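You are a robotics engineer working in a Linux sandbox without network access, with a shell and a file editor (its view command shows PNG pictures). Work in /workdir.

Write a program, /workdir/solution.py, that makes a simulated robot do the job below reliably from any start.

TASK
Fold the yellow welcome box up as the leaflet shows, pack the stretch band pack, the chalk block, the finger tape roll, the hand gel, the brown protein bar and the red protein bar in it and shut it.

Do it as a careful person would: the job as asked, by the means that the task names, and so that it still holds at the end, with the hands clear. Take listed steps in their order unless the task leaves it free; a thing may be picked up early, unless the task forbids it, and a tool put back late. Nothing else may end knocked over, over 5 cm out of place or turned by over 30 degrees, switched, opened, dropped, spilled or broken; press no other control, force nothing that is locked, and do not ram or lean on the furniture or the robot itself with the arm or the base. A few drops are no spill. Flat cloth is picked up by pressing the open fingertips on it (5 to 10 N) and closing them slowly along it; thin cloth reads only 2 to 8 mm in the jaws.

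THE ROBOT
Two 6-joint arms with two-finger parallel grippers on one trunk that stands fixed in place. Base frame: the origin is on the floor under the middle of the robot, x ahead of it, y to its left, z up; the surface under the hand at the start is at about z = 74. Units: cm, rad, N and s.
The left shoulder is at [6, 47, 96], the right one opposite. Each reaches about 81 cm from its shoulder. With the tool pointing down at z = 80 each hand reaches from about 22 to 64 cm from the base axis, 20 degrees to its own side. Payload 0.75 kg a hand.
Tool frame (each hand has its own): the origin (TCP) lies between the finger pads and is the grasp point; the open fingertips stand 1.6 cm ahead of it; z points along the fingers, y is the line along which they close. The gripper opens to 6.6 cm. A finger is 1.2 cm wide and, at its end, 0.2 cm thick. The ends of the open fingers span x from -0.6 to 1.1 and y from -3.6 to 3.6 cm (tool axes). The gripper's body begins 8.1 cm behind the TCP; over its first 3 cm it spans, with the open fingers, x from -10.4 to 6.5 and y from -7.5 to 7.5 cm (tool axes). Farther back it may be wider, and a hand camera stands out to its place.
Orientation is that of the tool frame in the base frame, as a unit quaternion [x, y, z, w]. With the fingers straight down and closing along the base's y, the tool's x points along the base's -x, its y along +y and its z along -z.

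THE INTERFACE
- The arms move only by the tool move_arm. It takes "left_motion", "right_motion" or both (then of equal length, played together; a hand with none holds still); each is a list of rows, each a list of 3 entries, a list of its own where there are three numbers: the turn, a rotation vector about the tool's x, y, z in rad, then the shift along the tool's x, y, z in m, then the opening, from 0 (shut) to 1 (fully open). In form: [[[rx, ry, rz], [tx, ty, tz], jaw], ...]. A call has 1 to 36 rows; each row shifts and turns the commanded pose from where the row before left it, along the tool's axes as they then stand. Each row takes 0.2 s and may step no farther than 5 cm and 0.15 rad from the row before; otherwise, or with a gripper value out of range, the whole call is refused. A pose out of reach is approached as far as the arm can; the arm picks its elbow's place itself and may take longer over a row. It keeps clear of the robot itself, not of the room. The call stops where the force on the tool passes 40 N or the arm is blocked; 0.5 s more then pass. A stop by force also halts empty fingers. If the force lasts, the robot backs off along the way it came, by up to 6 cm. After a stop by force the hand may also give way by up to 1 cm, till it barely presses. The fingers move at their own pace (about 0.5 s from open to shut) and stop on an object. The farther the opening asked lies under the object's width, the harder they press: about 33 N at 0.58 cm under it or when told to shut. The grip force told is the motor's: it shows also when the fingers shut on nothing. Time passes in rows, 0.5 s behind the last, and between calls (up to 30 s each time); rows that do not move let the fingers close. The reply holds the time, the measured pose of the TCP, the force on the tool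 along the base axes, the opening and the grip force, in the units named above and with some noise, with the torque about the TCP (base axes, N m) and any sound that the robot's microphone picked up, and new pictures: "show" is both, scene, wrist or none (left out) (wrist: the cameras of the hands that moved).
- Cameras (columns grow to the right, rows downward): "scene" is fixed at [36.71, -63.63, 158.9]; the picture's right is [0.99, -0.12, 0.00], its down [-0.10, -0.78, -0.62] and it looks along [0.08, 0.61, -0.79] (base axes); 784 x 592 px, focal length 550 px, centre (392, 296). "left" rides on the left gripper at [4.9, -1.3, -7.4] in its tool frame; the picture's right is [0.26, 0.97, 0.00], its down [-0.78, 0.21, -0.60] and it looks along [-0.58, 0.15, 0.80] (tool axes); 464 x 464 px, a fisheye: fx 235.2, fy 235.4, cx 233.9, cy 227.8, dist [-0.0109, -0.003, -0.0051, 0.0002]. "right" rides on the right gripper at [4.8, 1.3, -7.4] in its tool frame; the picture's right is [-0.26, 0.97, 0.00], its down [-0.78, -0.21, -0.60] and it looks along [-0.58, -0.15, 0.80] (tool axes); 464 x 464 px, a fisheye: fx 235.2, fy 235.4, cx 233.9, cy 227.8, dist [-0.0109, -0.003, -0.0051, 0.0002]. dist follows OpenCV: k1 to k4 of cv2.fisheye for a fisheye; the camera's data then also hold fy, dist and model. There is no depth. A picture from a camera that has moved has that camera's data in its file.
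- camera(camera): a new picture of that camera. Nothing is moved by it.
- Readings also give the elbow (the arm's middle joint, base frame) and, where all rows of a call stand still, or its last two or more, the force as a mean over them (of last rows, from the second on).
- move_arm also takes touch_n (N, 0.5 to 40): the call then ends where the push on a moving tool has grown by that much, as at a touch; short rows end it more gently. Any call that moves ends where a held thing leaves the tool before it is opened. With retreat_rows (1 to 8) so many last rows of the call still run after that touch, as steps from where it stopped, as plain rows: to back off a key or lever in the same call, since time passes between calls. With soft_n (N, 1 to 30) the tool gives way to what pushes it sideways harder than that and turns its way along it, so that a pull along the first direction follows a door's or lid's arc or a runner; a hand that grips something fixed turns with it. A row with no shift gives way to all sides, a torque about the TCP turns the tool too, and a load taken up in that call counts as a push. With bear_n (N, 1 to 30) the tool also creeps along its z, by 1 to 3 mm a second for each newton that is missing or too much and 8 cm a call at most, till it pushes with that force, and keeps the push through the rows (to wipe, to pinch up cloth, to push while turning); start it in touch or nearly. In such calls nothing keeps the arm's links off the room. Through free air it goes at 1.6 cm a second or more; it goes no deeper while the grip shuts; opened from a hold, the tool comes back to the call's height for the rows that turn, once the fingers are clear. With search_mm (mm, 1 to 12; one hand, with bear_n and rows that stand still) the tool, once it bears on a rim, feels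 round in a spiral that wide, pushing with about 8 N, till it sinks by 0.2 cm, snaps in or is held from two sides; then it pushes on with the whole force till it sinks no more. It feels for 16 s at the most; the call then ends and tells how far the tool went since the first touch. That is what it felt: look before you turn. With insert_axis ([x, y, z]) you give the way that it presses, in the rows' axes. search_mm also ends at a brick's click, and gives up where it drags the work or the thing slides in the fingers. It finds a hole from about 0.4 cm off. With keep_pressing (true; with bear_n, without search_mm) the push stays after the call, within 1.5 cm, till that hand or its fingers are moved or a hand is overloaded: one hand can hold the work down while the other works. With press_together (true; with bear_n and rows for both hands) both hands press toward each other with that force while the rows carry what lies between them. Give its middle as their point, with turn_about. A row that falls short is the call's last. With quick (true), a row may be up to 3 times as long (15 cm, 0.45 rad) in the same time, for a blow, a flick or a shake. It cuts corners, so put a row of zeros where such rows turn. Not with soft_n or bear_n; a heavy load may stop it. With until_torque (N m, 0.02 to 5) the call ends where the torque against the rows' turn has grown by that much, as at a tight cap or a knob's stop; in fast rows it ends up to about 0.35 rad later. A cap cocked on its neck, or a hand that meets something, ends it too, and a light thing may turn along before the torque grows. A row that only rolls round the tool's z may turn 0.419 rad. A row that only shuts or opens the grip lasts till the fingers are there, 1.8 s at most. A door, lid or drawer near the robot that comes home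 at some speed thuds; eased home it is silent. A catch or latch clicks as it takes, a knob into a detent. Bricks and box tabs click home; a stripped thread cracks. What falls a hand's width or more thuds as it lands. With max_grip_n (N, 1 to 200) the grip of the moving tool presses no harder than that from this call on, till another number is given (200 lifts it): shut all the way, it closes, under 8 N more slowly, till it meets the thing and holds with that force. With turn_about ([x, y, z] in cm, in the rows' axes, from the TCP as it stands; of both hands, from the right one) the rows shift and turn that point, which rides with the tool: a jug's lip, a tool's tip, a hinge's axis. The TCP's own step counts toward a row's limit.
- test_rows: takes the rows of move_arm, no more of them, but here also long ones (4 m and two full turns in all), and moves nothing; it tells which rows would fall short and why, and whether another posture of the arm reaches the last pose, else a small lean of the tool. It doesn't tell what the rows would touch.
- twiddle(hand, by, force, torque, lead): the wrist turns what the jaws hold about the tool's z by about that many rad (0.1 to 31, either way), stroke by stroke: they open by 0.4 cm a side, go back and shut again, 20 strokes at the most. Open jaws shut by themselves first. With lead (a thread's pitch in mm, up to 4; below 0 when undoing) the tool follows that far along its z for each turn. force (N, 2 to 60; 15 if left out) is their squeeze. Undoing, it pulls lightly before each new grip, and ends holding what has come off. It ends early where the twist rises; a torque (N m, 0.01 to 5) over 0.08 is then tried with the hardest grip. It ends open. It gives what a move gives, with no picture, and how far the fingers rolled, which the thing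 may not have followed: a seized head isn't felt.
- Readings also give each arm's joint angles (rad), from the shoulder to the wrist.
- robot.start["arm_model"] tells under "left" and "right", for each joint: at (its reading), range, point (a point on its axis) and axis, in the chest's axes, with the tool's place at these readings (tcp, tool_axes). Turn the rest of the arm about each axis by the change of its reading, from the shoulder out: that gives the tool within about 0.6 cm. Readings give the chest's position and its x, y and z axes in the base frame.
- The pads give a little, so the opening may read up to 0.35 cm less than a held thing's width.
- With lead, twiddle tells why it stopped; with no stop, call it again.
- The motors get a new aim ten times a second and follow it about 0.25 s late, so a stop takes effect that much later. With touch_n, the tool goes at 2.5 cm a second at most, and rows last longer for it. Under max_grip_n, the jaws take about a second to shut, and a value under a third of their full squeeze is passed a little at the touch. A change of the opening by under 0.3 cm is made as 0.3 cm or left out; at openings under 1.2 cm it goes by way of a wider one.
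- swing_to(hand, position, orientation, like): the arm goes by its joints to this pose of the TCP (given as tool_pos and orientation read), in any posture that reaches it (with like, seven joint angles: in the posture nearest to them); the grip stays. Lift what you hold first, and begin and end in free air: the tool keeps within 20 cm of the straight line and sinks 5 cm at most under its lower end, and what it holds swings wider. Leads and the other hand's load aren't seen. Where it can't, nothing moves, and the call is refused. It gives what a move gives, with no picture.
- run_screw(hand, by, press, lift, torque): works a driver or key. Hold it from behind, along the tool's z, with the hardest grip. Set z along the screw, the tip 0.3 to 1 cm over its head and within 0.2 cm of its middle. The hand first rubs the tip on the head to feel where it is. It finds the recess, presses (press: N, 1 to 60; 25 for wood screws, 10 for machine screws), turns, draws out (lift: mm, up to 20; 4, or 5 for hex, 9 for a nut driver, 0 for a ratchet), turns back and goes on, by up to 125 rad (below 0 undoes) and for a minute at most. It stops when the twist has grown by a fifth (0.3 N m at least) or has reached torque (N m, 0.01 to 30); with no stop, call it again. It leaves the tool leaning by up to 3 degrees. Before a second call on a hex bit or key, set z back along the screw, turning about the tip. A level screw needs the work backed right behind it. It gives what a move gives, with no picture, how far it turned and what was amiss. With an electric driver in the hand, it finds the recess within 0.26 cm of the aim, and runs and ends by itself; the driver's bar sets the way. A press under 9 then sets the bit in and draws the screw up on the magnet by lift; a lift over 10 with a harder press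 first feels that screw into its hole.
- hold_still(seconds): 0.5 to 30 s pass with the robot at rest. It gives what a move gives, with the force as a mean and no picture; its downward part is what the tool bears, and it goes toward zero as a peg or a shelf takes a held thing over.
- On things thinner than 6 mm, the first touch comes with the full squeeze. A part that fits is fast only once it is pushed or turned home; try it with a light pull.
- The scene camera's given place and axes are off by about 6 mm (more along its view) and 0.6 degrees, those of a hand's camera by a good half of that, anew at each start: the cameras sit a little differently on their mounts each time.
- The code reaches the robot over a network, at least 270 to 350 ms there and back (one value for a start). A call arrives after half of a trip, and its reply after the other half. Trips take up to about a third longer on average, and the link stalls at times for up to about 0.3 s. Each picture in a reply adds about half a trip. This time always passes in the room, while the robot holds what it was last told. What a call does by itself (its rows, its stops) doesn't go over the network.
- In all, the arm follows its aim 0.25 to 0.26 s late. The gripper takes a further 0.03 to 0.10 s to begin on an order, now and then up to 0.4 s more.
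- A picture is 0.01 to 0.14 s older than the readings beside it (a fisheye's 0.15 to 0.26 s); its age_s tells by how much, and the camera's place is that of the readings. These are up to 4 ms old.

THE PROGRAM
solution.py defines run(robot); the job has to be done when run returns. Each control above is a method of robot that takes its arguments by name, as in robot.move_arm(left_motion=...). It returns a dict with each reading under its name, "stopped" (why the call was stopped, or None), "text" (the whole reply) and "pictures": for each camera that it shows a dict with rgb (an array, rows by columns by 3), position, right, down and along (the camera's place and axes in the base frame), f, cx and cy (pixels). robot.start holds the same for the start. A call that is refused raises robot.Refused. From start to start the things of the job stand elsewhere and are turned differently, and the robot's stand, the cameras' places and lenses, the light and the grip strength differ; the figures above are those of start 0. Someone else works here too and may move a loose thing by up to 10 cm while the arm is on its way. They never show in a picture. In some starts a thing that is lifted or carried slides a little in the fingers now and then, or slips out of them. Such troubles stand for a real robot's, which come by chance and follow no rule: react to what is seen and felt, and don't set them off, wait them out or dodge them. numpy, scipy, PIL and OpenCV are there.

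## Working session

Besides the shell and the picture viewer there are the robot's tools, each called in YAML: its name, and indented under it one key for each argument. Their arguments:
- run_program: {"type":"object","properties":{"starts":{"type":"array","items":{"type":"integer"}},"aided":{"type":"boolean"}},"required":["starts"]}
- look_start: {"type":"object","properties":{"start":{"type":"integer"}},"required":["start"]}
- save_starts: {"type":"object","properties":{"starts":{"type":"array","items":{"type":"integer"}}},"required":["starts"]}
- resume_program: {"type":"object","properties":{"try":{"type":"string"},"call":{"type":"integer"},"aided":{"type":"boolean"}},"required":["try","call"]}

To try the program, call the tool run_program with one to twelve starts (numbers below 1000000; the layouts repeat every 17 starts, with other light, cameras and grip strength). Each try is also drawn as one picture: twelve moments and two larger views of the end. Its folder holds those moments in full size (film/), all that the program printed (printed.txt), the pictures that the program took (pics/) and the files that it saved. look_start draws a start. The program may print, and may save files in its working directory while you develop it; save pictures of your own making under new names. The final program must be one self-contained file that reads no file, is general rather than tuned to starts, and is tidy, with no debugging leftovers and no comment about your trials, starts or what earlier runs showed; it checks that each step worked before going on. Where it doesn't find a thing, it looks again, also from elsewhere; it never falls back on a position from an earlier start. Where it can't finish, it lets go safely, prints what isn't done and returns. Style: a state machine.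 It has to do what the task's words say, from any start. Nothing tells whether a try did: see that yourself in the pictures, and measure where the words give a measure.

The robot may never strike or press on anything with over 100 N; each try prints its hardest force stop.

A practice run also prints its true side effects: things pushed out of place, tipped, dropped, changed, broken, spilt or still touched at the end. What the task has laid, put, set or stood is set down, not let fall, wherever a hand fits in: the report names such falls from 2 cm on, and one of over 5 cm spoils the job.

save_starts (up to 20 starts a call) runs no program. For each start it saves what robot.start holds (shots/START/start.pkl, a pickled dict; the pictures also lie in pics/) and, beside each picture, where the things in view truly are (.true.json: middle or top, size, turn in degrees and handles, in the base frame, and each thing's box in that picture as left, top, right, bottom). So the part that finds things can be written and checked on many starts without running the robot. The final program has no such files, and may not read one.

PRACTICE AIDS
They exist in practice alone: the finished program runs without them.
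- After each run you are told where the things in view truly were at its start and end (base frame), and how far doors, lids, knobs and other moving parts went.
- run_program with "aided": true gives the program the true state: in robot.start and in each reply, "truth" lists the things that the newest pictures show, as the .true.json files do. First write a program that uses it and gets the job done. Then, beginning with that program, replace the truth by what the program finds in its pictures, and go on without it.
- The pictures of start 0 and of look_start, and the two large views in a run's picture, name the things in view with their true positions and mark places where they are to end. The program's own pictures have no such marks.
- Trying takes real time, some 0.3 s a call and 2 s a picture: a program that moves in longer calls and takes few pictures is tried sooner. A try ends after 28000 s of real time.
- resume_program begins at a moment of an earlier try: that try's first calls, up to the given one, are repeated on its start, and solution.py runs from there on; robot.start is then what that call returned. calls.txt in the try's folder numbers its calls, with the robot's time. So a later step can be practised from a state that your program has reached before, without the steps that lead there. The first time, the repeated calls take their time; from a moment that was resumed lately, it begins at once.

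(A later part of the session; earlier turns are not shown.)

```bash
cd /workdir && ls && wc -l dev/*.py solution.py && cat mk.sh && cat dev/x6.py && tail -30 solution.py
```

```text
__pycache__
an1.py
an10.py
an11.py
an2.py
an3.py
an4.py
an5.py
an6.py
an7.py
an8.py
an9.py
crop.py
dev
dry.py
ev.pkl
ev.py
evvar.py
f.txt
it0.py
lg.py
lib.py
mk.sh
mkset.py
mont.py
n.txt
o0.txt
o1.txt
off.py
ov.py
pics
pk.sh
pn.py
rect.py
runs
sets
sh.sh
shots
solution.py
start0
t1.py
t10.py
t11.py
t12.py
t2.py
t3.py
t4.py
t5.py
t6.py
t7.py
t8.py
t9.py
t_cal.py
t_cal2.py
t_pick.py
tl.py
v
vl.py
    73 dev/base0.py
   127 dev/box.py
   146 dev/dbg.py
    27 dev/e1.py
    35 dev/e10.py
    29 dev/e11.py
    20 dev/e12.py
    11 dev/e2.py
    24 dev/e3.py
     7 dev/e4.py
    11 dev/e5.py
    17 dev/e6.py
    12 dev/e7.py
    13 dev/e8.py
    20 dev/e9.py
   580 dev/hands.py
   207 dev/hands_old1.py
   273 dev/hands_old2.py
   321 dev/hands_old3.py
   390 dev/hands_old4.py
   490 dev/hands_old5.py
   524 dev/hands_old6.py
   556 dev/hands_old7.py
   562 dev/hands_old8.py
   580 dev/hands_old9.py
   208 dev/job.py
    24 dev/kin0.py
   280 dev/motion.py
    72 dev/p1.py
   189 dev/packer.py
   129 dev/packer_old1.py
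   186 dev/packer_old2.py
   171 dev/plan.py
    70 dev/prim0.py
   237 dev/sight.py
   233 dev/sight_old1.py
    96 dev/things.py
    71 dev/things_old1.py
    72 dev/things_old2.py
    26 dev/x1.py
    19 dev/x2.py
    20 dev/x3.py
     3 dev/x4.py
    19 dev/x5.py
     2 dev/x6.py
  2040 solution.py
  9222 total
#!/bin/bash
# usage: mk.sh [python lines for the debug build]
cd /workdir/dev; cat motion.py box.py sight.py plan.py things.py hands.py packer.py job.py dbg.py > ../solution.py; printf '%s\n' "$@" >> ../solution.py; python3 -m py_compile ../solution.py; date
def SCRIPT(job):
    job.peaks.update({'far side':PEAK,'near side':PEAK}); job.run()
    g.arms=tuple(arms); g.left,g.right=h.left,h.right=job.left,job.right=arms; h.box=Box(*m['box']); TRUTH.update(m['truth']); BASE[0]=m['call']
    h.holder=m['holder'] and getattr(h,m['holder']); g.clicks=m['clicks']; h.ease=m['ease']; h.placed=m.get('placed'); h.packed=[t for t in THINGS if t.name in m['packed']]; h.overviews={}; h.set_down=None; h.first_places={}; h.last_held={}
    job.__dict__.update(m['job']); job.unsure=None; job.peaks.setdefault('front',100); job.state=getattr(job,{'crease_rim':'raise_front'}.get(m['state'],m['state'])); JOB[0]=job
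    return job
def resume(robot,run,name): return restore(robot,pickle.load(open('/workdir/runs/%s/marks.pkl'%run,'rb'))[name])
def _wrap(name):
    f=getattr(Job,name)
    def g(self):
        if self.state.__name__==name:
            if name==STOP_AT: return None
            mark(self,name); SHOW[0]=name in SHOW_IN
        return f(self)
    g.__name__=name; setattr(Job,name,g)
for _n in [n for n,f in Job.__dict__.items() if callable(f) and n not in('__init__','run','let_go','recover','crease') and f.__code__.co_argcount==1]: _wrap(_n)
RESUME=None; STOP_AT=None; SHOW_IN=(); SCRIPT=None
def run(robot):
    robot=Counted(robot)
    try:
        if RESUME: job=resume(robot,*RESUME)
        else:
            TRUTH.update({short(t['name']):t for t in robot.start.get('truth',[])}); job=JOB[0]=Job(robot)
        SCRIPT(job) if SCRIPT else job.run()
    finally:
        pickle.dump([robot.start]+LOG,open('log.pkl','wb')); pickle.dump(MARKS,open('marks.pkl','wb')); open('dbg.txt','w').write(''.join(OUT))
RESUME=('086_start132','crease_sides')
TRIES=1
PEAK=153
STOP_AT='roll_front'
def SCRIPT(job):
    job.peaks.update({'far side':PEAK,'near side':PEAK}); job.run()
```

```bash
cd /workdir && cat dev/motion.py dev/box.py
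```

```text
from collections import namedtuple
from functools import cached_property
from itertools import combinations, product
from types import MappingProxyType

import numpy as np
import cv2
from scipy.optimize import least_squares
from scipy.spatial.transform import Rotation

UP = np.array([0.0, 0.0, 1.0])
TABLE = 74.0
FULL_OPENING = 6.6


class Setback(Exception):
    """A step did not go as planned and may be tried again."""


def unit(v):
    v = np.asarray(v, float)
    return v / max(np.linalg.norm(v), 1e-12)


def level(v):
    return unit([v[0], v[1], 0.0])


def apart(a, b):
    return np.linalg.norm((a - b)[:2])


def rot(v):
    return cv2.Rodrigues(np.asarray(v, float))[0]


def rotvec(R):
    return Rotation.from_matrix(R).as_rotvec()


def spin(axis, degrees):
    return rot(unit(axis) * np.radians(degrees))


def leaning(toward, degrees):
    """Direction that points down, leant by so many degrees toward a level direction."""
    a = np.radians(degrees)
    return level(toward) * np.sin(a) - UP * np.cos(a)


def tool_axes(z, x=None, y=None):
    """Tool orientation with the fingers along z and its x (or y) axis as near as may be to the one given."""
    z = unit(z)
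    if x is None:
        x = np.cross(y, z)
    x = unit(x - z * np.dot(x, z))
    return np.stack([x, np.cross(z, x), z], 1)


Pose = namedtuple('Pose', 'R p jaw load', defaults=(None, None, None, np.zeros(6)))


def lowest_corner(R, y=0.0):
    """The lowest point of a fingertip's end, in the tool's axes."""
    return np.array([0.42 - 0.52 * np.clip(R[2, 0] / 0.1, -1, 1), y, 1.6])


def touching(R, point, jaw=0.0, finger=0, force=(0, 0, 0)):
    """The pose in which a fingertip (-1, 1, or 0 for both) lies at a point and pushes with a force."""
    reach = R @ lowest_corner(R, finger * jaw / 2)
    return Pose(R, point - reach, jaw, np.r_[force, np.cross(reach, force)])


def raised(pose, height):
    return Pose(pose.R, pose.p + UP * height, pose.jaw)


class Kinematics:
    JOINTS = [0, 1, 3, 4, 5, 6]
    WEIGHT = np.array([1, 1, 1, 20, 20, 20.0])

    def __init__(self, model, chest):
        j = self.JOINTS
        self.q0 = np.array(model['at'])[j]
        self.limits = np.array(model['range'])[j]
        self.points = np.array(model['point'])[j] + chest
        self.axes = np.array([unit(a) for a in np.array(model['axis'])[j]])
        self.p0 = np.array(model['tcp']) + chest
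        self.R0 = Rotation.from_matrix(np.array(model['tool_axes']).T).as_matrix()
        self.shoulder = self.points[1]

    def chain(self, q):
        R, t, axes, points = np.eye(3), np.zeros(3), [], []
        for a, c, dq in zip(self.axes, self.points, q - self.q0):
            axes.append(R @ a)
            points.append(R @ c + t)
            r = rot(a * dq)
            t = R @ (c - r @ c) + t
            R = R @ r
        return R @ self.R0, R @ self.p0 + t, np.array(axes), np.array(points)

    def forward(self, q):
        return self.chain(q)[:2]

    def jacobian(self, q):
        _, p, axes, points = self.chain(q)
        return np.vstack([np.cross(axes, p - points).T, axes.T])

    def inverse(self, R, p, q):
        """Joint angles near q for a tool pose, and how far they miss it."""
        q = np.array(q, float)
        for _ in range(40):
            R1, p1, axes, points = self.chain(q)
            e = np.r_[p - p1, cv2.Rodrigues(R @ R1.T)[0].ravel()] * self.WEIGHT
            if np.linalg.norm(e) < 2e-3:
                break
            J = np.vstack([np.cross(axes, p1 - points).T, axes.T]) * self.WEIGHT[:, None]
            d = np.linalg.solve(J.T @ J + 0.1 * np.eye(6), J.T @ e)
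            q = np.clip(q + d * min(1.0, 0.4 / np.abs(d).max()), self.limits[:, 0], self.limits[:, 1])
        return q, float(np.linalg.norm(e))

    def solve(self, R, p):
        """Joint angles for a tool pose in the usual posture, elbow up and wrist bent down."""
        x, y, _ = p - R[:, 2] * 20 - self.shoulder
        return self.inverse(R, p, [np.arctan2(y, x) * self.axes[0, 2], 0.6, 1.0, 0.0, 1.3, 0.0])


class Arm:
    """One arm. Rows are planned in joint space, so that sag and friction lag can be made up for."""
    FRICTION = np.array([5.4, 12.5, 6.8, 2.5, 1.5, 4.0]) / 1000
    SAG = np.array([0.0, 22.0, 9.0, 0.0, 0.0, 0.0]) / 1000
    STIFFNESS = np.array([70, 285, 165, 40, 60, 15.0]) * 100

    def __init__(self, name, reading):
        self.name = name
        self.kin = Kinematics(reading['arm_model'][name], np.array(reading['chest position']))
        self.offset = np.zeros(6)
        self.camera_shift, self.camera_turn, self.table_tint = np.zeros(3), np.eye(3), None
        self.read(reading)
        self.jaw = self.opening
        self.load = np.zeros(6)
        self.sense = np.zeros(6)
        self.bias = np.zeros(6)
        self.q = self.q_now
        self.aim = self.command = (self.R, self.p)
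        self.lost = True

    def read(self, reading):
        n = self.name
        self.told = Rotation.from_quat(reading[n + '_orientation']).as_matrix(), np.array(reading[n + '_tool_pos'], float)
        self.opening = reading[n + '_opening']
        self.force = np.array(reading.get(n + '_mean force', reading[n + '_wrist_force']), float)
        joints = np.array(reading[n + '_joint angles'])[Kinematics.JOINTS]
        self.q_now = self.kin.inverse(*self.told, joints)[0] + self.offset
        self.R, self.p = self.kin.forward(self.q_now)

    @property
    def held_up(self):
        """How far the tool is above where it was sent."""
        return self.p[2] - self.aim[1][2]

    def view(self, picture):
        """A picture of this arm's camera, put where the camera truly is."""
        view = View(picture)
        R, p = self.told
        view.eye = self.p + self.R @ ((view.eye - p) @ R + self.camera_shift)
        view.R = self.R @ self.camera_turn @ R.T @ view.R
        return view

    def give(self, q, load):
        return self.kin.jacobian(q).T @ load / self.STIFFNESS

    def lead(self, q, p):
        """What has to be added to joint angles q for the arm to come to rest at them, bearing its load."""
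        weight = np.ones(6)
        weight[1] = np.linalg.norm((p - self.kin.shoulder)[:2]) / 55
        return weight * (self.FRICTION * self.sense - self.SAG) + self.give(q, self.load) + self.bias - self.offset

    def rebase(self):
        """Take the pose that is read as the one aimed at, with the command left as it is."""
        q_command = self.kin.inverse(*self.command, self.q_now)[0]
        self.bias += q_command - self.q_now - self.lead(self.q_now, self.p)
        self.q, self.aim = self.q_now, (self.R, self.p)

    def rows(self, way, step, turn):
        """Rows that lead through poses; what a pose leaves open stays as it is."""
        out = []
        for R1, p1, jaw1, load1 in way:
            (R0, p0), jaw0, load0 = self.aim, self.jaw, self.load
            R1 = R0 if R1 is None else R1
            p1 = p0 if p1 is None else np.asarray(p1, float)
            jaw1 = jaw0 if jaw1 is None else jaw1
            w = rotvec(R0.T @ R1)
            n = 1 + int(max(np.linalg.norm(p1 - p0) / step, np.linalg.norm(w) / turn, np.linalg.norm((load1 - load0)[:3]) / 6))
            for t in np.arange(1, n + 1) / n:
                R, p = R0 @ rot(w * t), p0 + (p1 - p0) * t
                q = self.kin.inverse(R, p, self.q)[0]
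                self.sense = np.clip(self.sense + (q - self.q) / 0.002, -1, 1)
                self.bias = self.bias * np.exp(-np.linalg.norm(p - self.aim[1]) / 10)
                self.q, self.aim = q, (R, p)
                self.jaw, self.load = jaw0 + (jaw1 - jaw0) * t, load0 + (load1 - load0) * t
                out += self.rows_to(*self.kin.forward(q + self.lead(q, p)))
        return out

    def rows_to(self, R, p):
        Rc, pc = self.command
        w = rotvec(Rc.T @ R)
        n = int(max(np.linalg.norm(p - pc) / 4.9, np.linalg.norm(w) / 0.145)) + 1
        out = []
        for k in range(n):
            shift = (Rc @ rot(w * k / n)).T @ (p - pc) / n / 100
            out.append([(w / n).tolist(), shift.tolist(), float(np.clip(self.jaw / FULL_OPENING, 0, 1))])
        self.command = (R, p)
        return out


class Rig:
    """Both arms behind one robot interface."""

    def __init__(self, robot):
        self.robot = robot
        self.reply = robot.start
        self.left, self.right = Arm('left', robot.start), Arm('right', robot.start)
        self.arms = (self.left, self.right)
        self.clicks = 0

    def take(self, reply):
        self.reply = reply
        self.clicks += str(reply.get('heard')).count('click')
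        for arm in self.arms:
            arm.read(reply)
        return reply

    def swing(self, arm, R, p, q=None):
        """Go to a pose by the joints; after this the commanded pose is known exactly."""
        q = arm.kin.inverse(R, p, arm.q_now if q is None else q)[0] - arm.offset
        R, p = arm.kin.forward(q)
        self.take(self.robot.swing_to(hand=arm.name, position=[float(c) for c in p],
                                      orientation=Rotation.from_matrix(R).as_quat().tolist(),
                                      like=np.insert(q, 2, 0.0).tolist()))
        arm.command, arm.lost = (R, p), False
        arm.sense = np.sign(q + arm.offset - arm.q)
        arm.rebase()

    def move(self, ways, step=3.5, turn=0.12, rest=0, show=None, **options):
        """Run {arm: waypoints} together. Returns False if the robot stopped the motion."""
        plans = {arm: arm.rows(way, step, turn) for arm, way in ways.items()}
        length = max(len(rows) for rows in plans.values()) + rest
        for arm, rows in plans.items():
            rows += [[[0, 0, 0], [0, 0, 0], rows[-1][2]]] * (length - len(rows))
        for first in range(0, length, 36):
            call = {arm.name + '_motion': rows[first:first + 36] for arm, rows in plans.items()}
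            if show and first + 36 >= length:
                call['show'] = show
            reply = self.take(self.robot.move_arm(**call, **options))
            if reply['stopped'] or 'out of reach' in reply['text']:
                for arm in self.arms if 'force' in str(reply['stopped']) else plans:
                    arm.command, arm.lost, arm.load = arm.told, True, np.zeros(6)
                    arm.rebase()
                return False
        return True

    def go(self, arm, *way, **options):
        return self.move({arm: way}, **options)

    def settle(self, arm, tolerance=0.12, tries=2):
        """Work off what is left of the position error, in free air."""
        R, p = arm.aim
        for _ in range(tries):
            if np.linalg.norm(arm.p - p) < tolerance:
                break
            arm.rebase()
            self.go(arm, Pose(R, p))

    def wait(self, seconds):
        self.take(self.robot.hold_still(seconds=seconds))

    def picture(self, arm):
        self.go(arm, Pose(load=arm.load), show='wrist')
        return self.reply['pictures'][arm.name]


CARD = 0.3
U, V = np.array([1.0, 0.0, 0.0]), np.array([0.0, 1.0, 0.0])


class Panel:
    """A convex piece of the blank, in the flat blank's axes; its hinge runs through pivot, and it lies toward out."""

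    def __init__(self, parent, pivot, out, outline):
        self.parent = parent
        self.pivot = np.array([*pivot, CARD / 2])
        self.out = np.array([*out, 0.0])
        self.axis = np.cross(self.out, UP)
        outline = np.array(outline, float)
        self.outline = outline if cv2.contourArea(outline.astype(np.float32), True) > 0 else outline[::-1]
        along = np.roll(self.outline, -1, 0) - self.outline
        self.normals = along[:, ::-1] * [1, -1] / np.linalg.norm(along, axis=1)[:, None]
        self.offsets = (self.normals * self.outline).sum(1)
        self.width = ((self.outline - pivot) @ np.array(out)).max()

    def covers(self, uv):
        return (uv @ self.normals.T <= self.offsets).all(-1)


def lay_out_blank():
    def strip(half, v0, v1, taper=0.0):
        return [(-half, v0), (half, v0), (half - taper, v1), (taper - half, v1)]

    panels = {'base': Panel(None, (0, 0), (0, 1), strip(10.65, -8.65, 8.65)),
              'front': Panel('base', (0, 8.65), (0, 1), strip(10.8, 8.65, 14.15)),
              'rim': Panel('front', (0, 14.15), (0, 1), strip(10.3, 14.15, 14.81)),
              'inner': Panel('rim', (0, 14.81), (0, 1), strip(10.3, 14.81, 20.15)),
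              'back': Panel('base', (0, -8.65), (0, -1), strip(10.8, -8.65, -14.16)),
              'lid': Panel('back', (0, -14.16), (0, -1), strip(10.21, -14.16, -30.48)),
              'tuck': Panel('lid', (0, -30.48), (0, -1), strip(9.7, -30.48, -35.1, 1.0))}
    for side, s in (('near', -1), ('far', 1)):
        flip = np.array([s, 1])
        panels[side + ' side'] = Panel('base', (s * 10.65, 0), (s, 0),
                                       np.array([(10.65, -8.31), (16.15, -8.31), (16.15, 8.31), (10.65, 8.31)]) * flip)
        panels[side + ' wing'] = Panel('lid', (s * 10.21, -22.3), (s, 0), np.array(
            [(10.21, -14.7), (12.05, -15.4), (13.1, -16.6), (14.05, -18.15), (14.88, -20.2), (14.88, -27.9), (10.21, -29.9)]) * flip)
        panels[side + ' tab'] = Panel('inner', (s * 6.0, 20.15), (0, 1),
                                      np.array([(4.2, 20.15), (7.7, 20.15), (7.5, 20.45), (4.4, 20.45)]) * flip)
        for end, t in (('front', 1), ('back', -1)):
            panels[f'{side} {end} ear'] = Panel(side + ' side', (s * 13.4, t * 8.31), (0, t), np.array(
                [(11.0, 8.31), (16.0, 8.31), (16.0, 12.1), (15.12, 14.3), (11.0, 14.3)]) * [s, t])
    return panels


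PANELS = lay_out_blank()


def carried_by(name):
    return [name] + [n for key, panel in PANELS.items() if panel.parent == name for n in carried_by(key)]


def sample_edges(spacing=0.5):
    """Points along every panel's outline: {name: (points, outward normals, whether the edge is a crease)}."""
    samples = {}
    for name, panel in PANELS.items():
        points, normals = [], []
        for a, b, normal in zip(panel.outline, np.roll(panel.outline, -1, 0), panel.normals):
            n = int(np.linalg.norm(b - a) / spacing)
            points += [a + (b - a) * (k + 0.5) / n for k in range(n)]
            normals += [normal] * n
        points, normals = np.array(points), np.array(normals)
        joined = [other for key, other in PANELS.items() if key == panel.parent or other.parent == name]
        crease = np.any([other.covers(points + normals * 0.02) for other in joined], 0)
        samples[name] = (np.c_[points, np.full(len(points), CARD / 2)], np.c_[normals, np.zeros(len(points))], crease)
    return samples


EDGES = sample_edges()
EDGE_OWNERS = np.array([name for name, (points, _, _) in EDGES.items() for _ in points])


class Box:
    """The box's pose (origin under the middle of its floor, v toward its front) and its folds in degrees."""

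    def __init__(self, R, p, folds=None):
        self.R, self.p = np.array(R, float), np.array(p, float)
        self.folds = MappingProxyType({name: 0.0 for name in PANELS} if folds is None else dict(folds))

    def __call__(self, u, v=None, z=0.0):
        return self.p + self.R @ (u if v is None else np.array([u, v, z], float))

    def folded(self, folds):
        return Box(self.R, self.p, {**self.folds, **folds})

    def around(self):
        """The box a little to each side of its place."""
        return [Box(self.R, self(u, v), self.folds) for u, v in ((0, 3), (0, -3), (3, 0), (-3, 0))]

    @property
    def yaw(self):
        return np.degrees(np.arctan2(self.R[1, 0], self.R[0, 0]))

    @cached_property
    def frames(self):
        """For each panel the turn and shift that take it from the flat blank to where it is."""
        frames = {}
        for name, panel in PANELS.items():
            R, t = frames.get(panel.parent, (self.R, self.p))
            r = spin(panel.axis, self.folds[name])
            frames[name] = (R @ r, R @ (panel.pivot - r @ panel.pivot) + t)
        return frames

    @cached_property
    def heights(self):
        return {name: (PANELS[name].outline @ R[2, :2]).max() + t[2] for name, (R, t) in self.frames.items()}

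    @property
    def top(self):
        """The height that a hand has to pass over; a raised lid is gone round instead."""
        lid = carried_by('back') if self.folds['back'] > 35 and self.folds['lid'] < 45 else ()
        return max(height for name, height in self.heights.items() if name not in lid)

    def depth(self, eye, rays):
        """How far along each ray the first panel lies."""
        nearest = np.full(len(rays), np.inf)
        for name, (R, t) in self.frames.items():
            start, way = (eye - t) @ R, rays @ R
            far = (CARD / 2 - start[2]) / np.where(np.abs(way[:, 2]) < 1e-6, 1e-6, way[:, 2])
            hit = (far > 0) & PANELS[name].covers(start[:2] + way[:, :2] * far[:, None])
            nearest = np.where(hit, np.minimum(nearest, far), nearest)
        return nearest
```

```bash
cd /workdir && sed -n 1,330p dev/hands.py
```

```text
DIG, THRUST = 10.0, 11.0
ROLLED = ('front', 'rim', 'inner')
ROLLED_UP = dict.fromkeys(ROLLED + ('near side', 'far side', 'near front ear', 'far front ear'), 90.0)
SPRUNG_OPEN = {**ROLLED_UP, 'front': 50.0, 'rim': 42.0, 'inner': 62.0}
HALF_ROLLED = {**SPRUNG_OPEN, 'inner': 18.0}
FINGER_BALL_COUNT = 2 * len(FINGER_BALLS)


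class Hands:
    """Both hands and what they know of the box: getting about, looking, sliding the card and holding it down."""

    def __init__(self, robot):
        self.rig = Rig(robot)
        self.left, self.right = self.rig.arms
        self.box = flat_box(40, -8, 0)
        self.holder = self.placed = None
        self.ease = 0.0

    def other(self, arm):
        return self.right if arm is self.left else self.left

    def move(self, ways, **options):
        if not self.rig.move(ways, **options):
            raise Setback('an arm was stopped')

    def go(self, arm, *way, **options):
        self.move({arm: way}, **options)

    def note_folds(self, folds):
        self.box = self.box.folded(folds)

    def lift(self, arm):
        if arm is self.holder:
            self.holder = None
        self.rig.go(arm, Pose(), above(Pose(*arm.aim, arm.jaw), self.box))
        if arm.lost or np.linalg.norm(arm.p - arm.aim[1]) > 2.5:
            self.rig.swing(arm, arm.R, arm.p + UP * 1.5)

    def travel(self, arm, pose):
        """Go to a pose over the top of everything; the other hand makes room if it is in the way."""
        if arm.lost or arm is self.holder:
            self.lift(arm)
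        start, goal = above(Pose(*arm.aim, arm.jaw), self.box), above(pose, self.box)
        q0, q1 = arm.kin.inverse(start.R, start.p, arm.q)[0], arm.kin.solve(goal.R, goal.p)[0]
        stages = np.linspace(0, 1, 3 + int(np.abs(q1 - q0).max() / 0.27))[1:-1]
        way = [start] + [above(Pose(*arm.kin.forward(q0 + (q1 - q0) * t), pose.jaw), self.box) for t in stages] + [goal, pose]
        other = self.other(arm)
        if gap_between(balls(arm, way[1:]), balls(other, [Pose(*other.aim, other.jaw)])) < 0.7:
            self.park(other)
        self.go(arm, *way, turn=0.14)
        if np.linalg.norm(arm.p - pose.p) > 1.6:
            arm.lost = True
            raise Setback(f'the {arm.name} hand is not where it was sent')

    def park(self, arm):
        p = np.array([33, np.sign(arm.kin.shoulder[1]) * 32, TABLE + 20])
        if np.linalg.norm(arm.aim[1] - p) > 1:
            self.travel(arm, Pose(tool_axes(-UP, x=-level(p - arm.kin.shoulder)), p, FULL_OPENING))

    def sight_blank(self, arm):
        """Fits of the flat blank in pictures from several postures, for the calibration."""
        self.park(self.other(arm))
        side, shots, mounts = np.sign(arm.kin.shoulder[1]), [], []
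        for (u, v, z), lean, bank, roll in (((0, 5, 15), 10, 0, 0), ((-8, 2, 11), 0, 15, 60),
                                            ((6, 8, 12), 30, -15, -50), ((8, -6, 11), 35, 10, 30)):
            p = self.box(u, v * side - 6, z)
            away = level(p - arm.kin.shoulder)
            R = spin(away, bank * side) @ tool_axes(leaning(away, lean), x=-away) @ spin(UP, roll * side)
            beyond = np.linalg.norm(p - R[:, 2] * WRIST - arm.kin.shoulder) - ARM_REACH + 2.5
            self.travel(arm, Pose(R, p - away * max(beyond, 0), FULL_OPENING))
            picture = self.rig.picture(arm)
            shots.append((View(picture), arm.told[0], arm.q_now))
            mounts.append(find_mount(picture, arm))
        arm.camera_shift = np.median([mount for mount in mounts if mount is not None] or [np.zeros(3)], 0)
        sightings = []
        for view, R, q in shots:
            view.eye = view.eye + R @ arm.camera_shift
            starts = [self.box, *self.box.around(), search_box(view, self.box, 4.5, 5)]
            seen, agreement, covariance = max((fit_outline(view, start, LOOSE) for start in starts), key=lambda fit: fit[1])
            if agreement > 0.8:
                sightings.append((arm, q, seen, covariance))
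        if len(sightings) < 3:
            raise Setback(f'the {arm.name} camera does not find the blank')
        arm.table_tint = table_tint([view for view, _, _ in shots], self.box)
        return sightings

    def calibrate(self):
        for arm in self.rig.arms:
            arm.offset, arm.camera_turn = np.zeros(6), np.eye(3)
            arm.read(self.rig.reply)
            arm.rebase()
        self.box = calibrate(self.rig.arms, self.sight_blank(self.left) + self.sight_blank(self.right), self.box)
        for arm in self.rig.arms:
            arm.read(self.rig.reply)
            arm.rebase()

    def view(self, arm):
        return arm.view(self.rig.picture(arm))

    def view_down(self, arm, point, height=13):
        """A picture from over a point of the table."""
        away = level(point - arm.kin.shoulder)

        def poses(lean, back):
            return [Pose(tool_axes(leaning(away, lean), x=-away), point + UP * height + away * (4 - back), FULL_OPENING)]
        options = product(range(10, 50, 5), (0, 4, 8, 12))
        option = choose(lambda lean, back: lean / 100 + back / 10, candidates(arm, options, poses, self.box))
        self.travel(arm, poses(*option)[0])
        return self.view(arm)

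    def locate(self, view, folds=(), shapes=({},)):
        """Bring the box's place and these folds up to date from a picture; tells how far the box has moved.

        Where the box may have one of several shapes, the one that fits best is taken."""
        def fitted(box):
            slack = {name: 4 for name, angle in box.folds.items() if angle > 3}
            if 3 < box.folds['front'] < 80:
                slack.update(front=10, inner=15)
            bent, agreement, _ = fit_outline(view, box, slack=slack | dict.fromkeys(folds, 25))
            for name in folds:
                box = box.folded({name: measure_fold(view, bent.folded({name: box.folds[name]}), name)})
                bent = bent.folded({name: box.folds[name]})
            if folds:
                bent, agreement, _ = fit_outline(view, bent, reaches=(10, 7, 5, 4), slack=slack | dict.fromkeys(folds, 4))
            return agreement, flat_box(*bent.p[:2], bent.yaw, box.folds)

        def rating(fit):
            return fit[0] - np.linalg.norm(fit[1].p - self.box.p) / 20
        agreement, box = max((fitted(self.box.folded(shape)) for shape in shapes), key=rating)
        if agreement < 0.75:
            found = [search_box(view, self.box.folded(shape), 12, 30) for shape in shapes]
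            better, elsewhere = max(map(fitted, found), key=rating)
            if better < 0.85:
                better, elsewhere = max((better, elsewhere), *map(fitted, elsewhere.around()), key=rating)
            if better > agreement + 0.15:
                agreement, box = better, elsewhere
        if agreement < 0.45:
            raise Setback('the box is not seen as expected')
        moved = max(np.linalg.norm(box(u, v) - self.box(u, v)) for u, v in product((-10, 10), (-8, 8)))
        self.box = box
        return moved

    def survey(self, arm, u, v, folds=(), shapes=({},)):
        self.locate(self.view_down(arm, self.box(u, v)), folds, shapes)

    def confirm(self, arm):
        """A last look before the hand goes to work."""
        if self.locate(self.view(arm)) > 2.0:
            raise Setback('the box has moved')

    def pressing(self, arm, point, lean, roll, bank=0.0, force=0.0):
        away = level(point - arm.kin.shoulder)
        R = spin(away, bank) @ tool_axes(leaning(away, lean), x=-away) @ spin(UP, roll)
        return touching(R, point, force=-UP * force)

    def drag(self, goal, spots, traction):
        """Slide the card to a goal with fingertips on it, at spots {arm: (u, v)}.

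        The card follows only a share {arm: traction} of a finger's way, so the fingers go farther. Gives the shares found."""
        start = self.box
        turn = (goal.yaw - start.yaw + 180) % 360 - 180
        ways, tracks = {}, {}
        for arm, spot in spots.items():
            shift = goal(*spot) - start(*spot)
            slip = unit(shift) * min(np.linalg.norm(shift) * (1 / traction[arm] - 1) + 0.15, 6.0)
            tracks[arm] = track = [flat_box(*(start.p + (goal.p - start.p) * t)[:2], start.yaw + turn * t)(*spot, CARD)
                                   + slip * (t - 0.5) for t in np.linspace(0, 1, 9)]

            def poses(lean, roll, k=0):
                return [self.pressing(arm, track[k], lean, roll)]
            option = choose(lambda lean, roll: lean / 200 - min(0, margins(arm, poses(lean, roll, -1), goal).min() - 1),
                            candidates(arm, product(range(10, 41, 5), (-30, 0, 30)), poses, start))
            first = poses(*option)[0]
            ways[arm] = [first] + [touching(first.R, point - UP * 0.1, force=unit(shift) * 4.5 * (k > 0) - UP * 9)
                                   for k, point in enumerate(track)]
            self.travel(arm, above(first, start))
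        watcher = list(spots)[-1]
        self.confirm(watcher)
        self.move({arm: [raised(way[0], 1.0)] for arm, way in ways.items()})
        self.move({arm: way[:2] for arm, way in ways.items()}, step=0.6)
        self.move({arm: [pose._replace(p=pose.p + UP * np.clip(arm.p[2] - way[0].p[2], -0.3, 0.3)) for pose in way[2:]]
                   for arm, way in ways.items()}, step=2.0)
        self.box = goal
        lifted = {arm: raised(Pose(arm.aim[0], arm.p, 0.0), 1.0) for arm in ways}
        self.move({arm: [pose, above(pose, self.box)] for arm, pose in lifted.items()})
        self.survey(watcher, 0, -14 if watcher is self.right else 0)
        strokes = {arm: track[-1] - track[0] for arm, track in tracks.items()}
        return {arm: np.clip(((self.box(*spots[arm]) - start(*spots[arm])) @ stroke + 3 * traction[arm]) / (stroke @ stroke + 3), 0.4, 1)
                for arm, stroke in strokes.items()}

    def straddle_front(self, arm, goal, height):
        """Set the open jaws astride the front wall; gives their pose for when the box is at a goal."""
        def poses(lean):
            return [with_tip_at(Hinge(box, 'front').tool(arm, 0, lean)[0], 3.4, 0, box(0, 8.3, height)) for box in (self.box, goal)]
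        option = choose(lambda lean: lean / 20, candidates(arm, product(range(0, 36, 5)), poses, self.box, skip=PANELS))
        self.travel(arm, above(poses(*option)[0], self.box))
        self.confirm(arm)
        start, end = poses(*option)
        self.go(arm, above(start, self.box))
        self.rig.settle(arm)
        self.go(arm, start, step=1.5)
        return end

    def haul(self, arm, goal):
        """Slide the box to a goal, held by its front wall."""
        end = self.straddle_front(arm, goal, 3.8)
        self.go(arm, Pose(jaw=0.0), rest=3, max_grip_n=20)
        if arm.opening < 0.55:
            raise Setback('the jaws miss the front wall')
        self.go(arm, end._replace(jaw=0.0), step=1.2, turn=0.05, rest=1)
        self.box = goal
        self.go(arm, Pose(jaw=3.4), rest=2, max_grip_n=200)
        self.lift(arm)
        self.survey(arm, 0, 2)

    def lies_near(self, place, slack):
        return np.linalg.norm(self.box.p[:2] - place[:2]) < slack and abs(self.box.yaw - place[2]) < 2.5 * slack

    def place(self, place):
        """Bring the card to a place (x, y, yaw) on the table, unless it lies there."""
        x, y, yaw = place
        spots = {self.left: (0, -5 * (self.box.folds['rim'] > 25)) if self.box.folds['front'] > 10 else (-2, 12), self.right: (0, -22)}
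        reaching = [arm for arm, spot in spots.items() if apart(self.box(*spot), arm.kin.shoulder) < 70]
        if len(reaching) == 1 and self.box.folds['inner'] < 80:
            self.drag(flat_box(x, y, self.box.yaw, self.box.folds), {reaching[0]: (0, -5)}, {reaching[0]: 0.97})
        turning = abs(self.box.yaw - yaw) * 0.3 / max(np.linalg.norm(self.box.p[:2] - [x, y]), 1)
        traction = dict.fromkeys(spots, np.interp(turning, (0, 1), (0.97, 0.68)))
        for slack in (1.8 if place == self.placed else 1.0, 0.9, 1.0, 1.2, 1.5, 2.0):
            if self.lies_near(place, slack):
                self.placed = place
                return
            if slack < 2.0 and self.box.folds['inner'] > 80:
                self.haul(self.left, flat_box(x, y, yaw, self.box.folds))
            elif slack < 2.0:
                traction = self.drag(flat_box(x, y, yaw, self.box.folds), spots, traction)
        raise Setback('the card does not slide to its place')

    def set_to_work(self, arm, options, poses, skip, dislike, panel, unease, force, later=None):
        """Bring a hand over the start of its work, and press a flat panel down with the other where unease(point) is least."""
        other, force = self.other(arm), force - self.ease
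        corners = PANELS[panel].outline
        spots = product(*[np.linspace(low + 1.9, high - 1.9, 8) for low, high in zip(corners.min(0), corners.max(0))])
        points = [self.box(*spot, CARD) for spot in spots]
        works = candidates(arm, options, lambda *option: poses(*option, count=6), self.box, skip=skip)
        works = sorted((work for work in works if work.spare > TOO_TIGHT),
                       key=lambda work: dislike(*work.option) - min(work.spare, ENOUGH))[:24]
        uneases = {(work.option, k): unease(point, *work.option) for work in works for k, point in enumerate(points)}
        likely = sorted(range(len(points)), key=lambda k: min((uneases[work.option, k] for work in works), default=0)
                        + max(0, np.linalg.norm((points[k] - other.kin.shoulder)[:2]) - 67) / 3)[:21]

        def hold(k, lean, roll, bank, push=0.0):
            return self.pressing(other, points[k] - UP * 0.1 * (push > 0), lean, roll, bank, push)

        def cost(*values):
            option, (k, lean, roll, bank) = values[:-4], values[-4:]
            return dislike(*option) + uneases[option, k] + lean / 200 + 0.5 * (lean > 40) + abs(roll) / 500 + abs(bank) / 100
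        holds = candidates(other, product(likely, range(10, 48, 6), range(-90, 91, 30), (-15, 0, 15)),
                           lambda *option: [hold(*option, force)], later or self.box)
        values = choose(cost, works, holds)
        option, grip = values[:-4], values[-4:]
        self.travel(arm, above(poses(*option, count=6)[0], self.box))
        self.travel(other, raised(hold(*grip), 0.8))
        pressed = self.rig.go(other, hold(*grip), hold(*grip, force - 9), step=0.5, rest=1)
        missing = np.clip(force - np.linalg.norm(other.force), -5, 10)
        if not (pressed and self.rig.go(other, hold(*grip, force - 9 + missing))):
            self.ease = min(self.ease + 2, 6)
            raise Setback('the holding hand was stopped')
        self.holder = other
        self.confirm(arm)
        return option


class Folder(Hands):
    """The folds."""

    def edge_pose(self, arm, hinge, along, tilt, lean, flip, angle, push=0.0, outside=0.0, down=0.0):
        """The outer fingertip against a flap's edge. It turns with the flap, for it slips off at a slant of 45 degrees."""
        R, outer = hinge.tool(arm, -min(tilt, 37 - angle), lean, flip)
        lift = hinge.radial(angle + 90) * hinge.torque(angle, 0) / hinge.width * (push > 0)
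        force = lift - hinge.radial(angle) * push - UP * down
        return touching(R, hinge.point(along, hinge.width + outside, angle, CARD / 2), FULL_OPENING, outer, force)

    def start_flap(self, arm, hinge, option, peak):
        """Raise a flat flap by friction, with a fingertip pushed hard against its edge, till the crease takes a set.

        Gives how far from its expected place the edge was felt."""
        def pose(*how):
            return self.edge_pose(arm, hinge, *option, *how)
        self.go(arm, raised(pose(0, 0, 1.0), 0.7))
        self.rig.settle(arm, 0.3, 1)
        self.go(arm, pose(0, 0, 1.0, 4), step=0.7, rest=1)
        felt = UP * np.clip(arm.held_up, -0.5, 0.25)
        hinge.middle = hinge.middle + felt
        self.go(arm, pose(0, 5, -0.1, 1.5), step=0.6, rest=1)
        farther = hinge.out * np.clip((arm.p - pose(0).p) @ hinge.out, -0.4, 0.3)
        hinge.middle, felt = hinge.middle + farther, felt + farther
        holding = Pose(load=self.holder.load)
        bracing = Pose(load=holding.load + np.r_[hinge.out * THRUST * 0.3, 0, 0, 0])
        self.move({arm: [pose(0, 0, 0.5, 3), pose(0, 0, 0.5, DIG), pose(0, THRUST, 0, DIG)],
                   self.holder: [holding] * 3 + [bracing]}, step=0.7)
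        self.go(arm, *[pose(angle, THRUST) for angle in np.linspace(4, peak, 5)], step=1.2)
        self.move({arm: [pose(22, THRUST / 2), pose(12, 0, 1.2)], self.holder: [holding]}, step=0.8)
        return felt

    def sweep_poses(self, arm, name, peak, along, tilt, lean, flip, count):
        """Poses in which the outer finger's pad gets under a flap's raised edge and takes it over to a peak angle."""
        hinge, rest = Hinge(self.box, name), self.box.folds[name]
        R, outer = hinge.tool(arm, -tilt, lean, flip)
        flush = 88 - tilt
        first = min(hinge.width * np.sin(np.radians(min(rest, 90))), 1.7)
        poses = []
        for angle in np.linspace(rest, peak, count):
            depth = max(first, np.interp(angle, (30, flush), (0.0, 1.7)))
            tip = hinge.point(along, hinge.width, angle, CARD / 2) - hinge.radial(max(angle, flush)) * depth
            push = hinge.radial(angle + 90) * hinge.torque(angle, rest) / (hinge.width - depth * (angle > flush))
            thrust = -hinge.radial(angle) * np.interp(angle, (30, 60), (4, 0)) - UP * 3 * (tip[2] < TABLE + 0.3)
            poses.append(touching(R, tip, FULL_OPENING, outer, push + thrust))
        return [Pose(R, poses[0].p + hinge.out * 1.2, FULL_OPENING, poses[0].load * [0, 0, 1, 0, 0, 0])] + poses

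    def fold_flap(self, arm, name, alongs, panel, peak, hold=31, press=0, dwell=0, slant=10):
        """Fold a flap about its level hinge to a peak angle, from which it springs back part of the way.

        The front wall is started at its rim, where two creases share the bend."""
        flat = bool(self.box.folds[name] < 20)
        if flat:
            self.note_folds(dict.fromkeys(ROLLED if name == 'front' else [name], 0.0))
        hinge = Hinge(self.box, name)
        first_hinge, first_peak = (Hinge(self.box, 'rim'), 43) if name == 'front' else (Hinge(self.box, name), 36)
```

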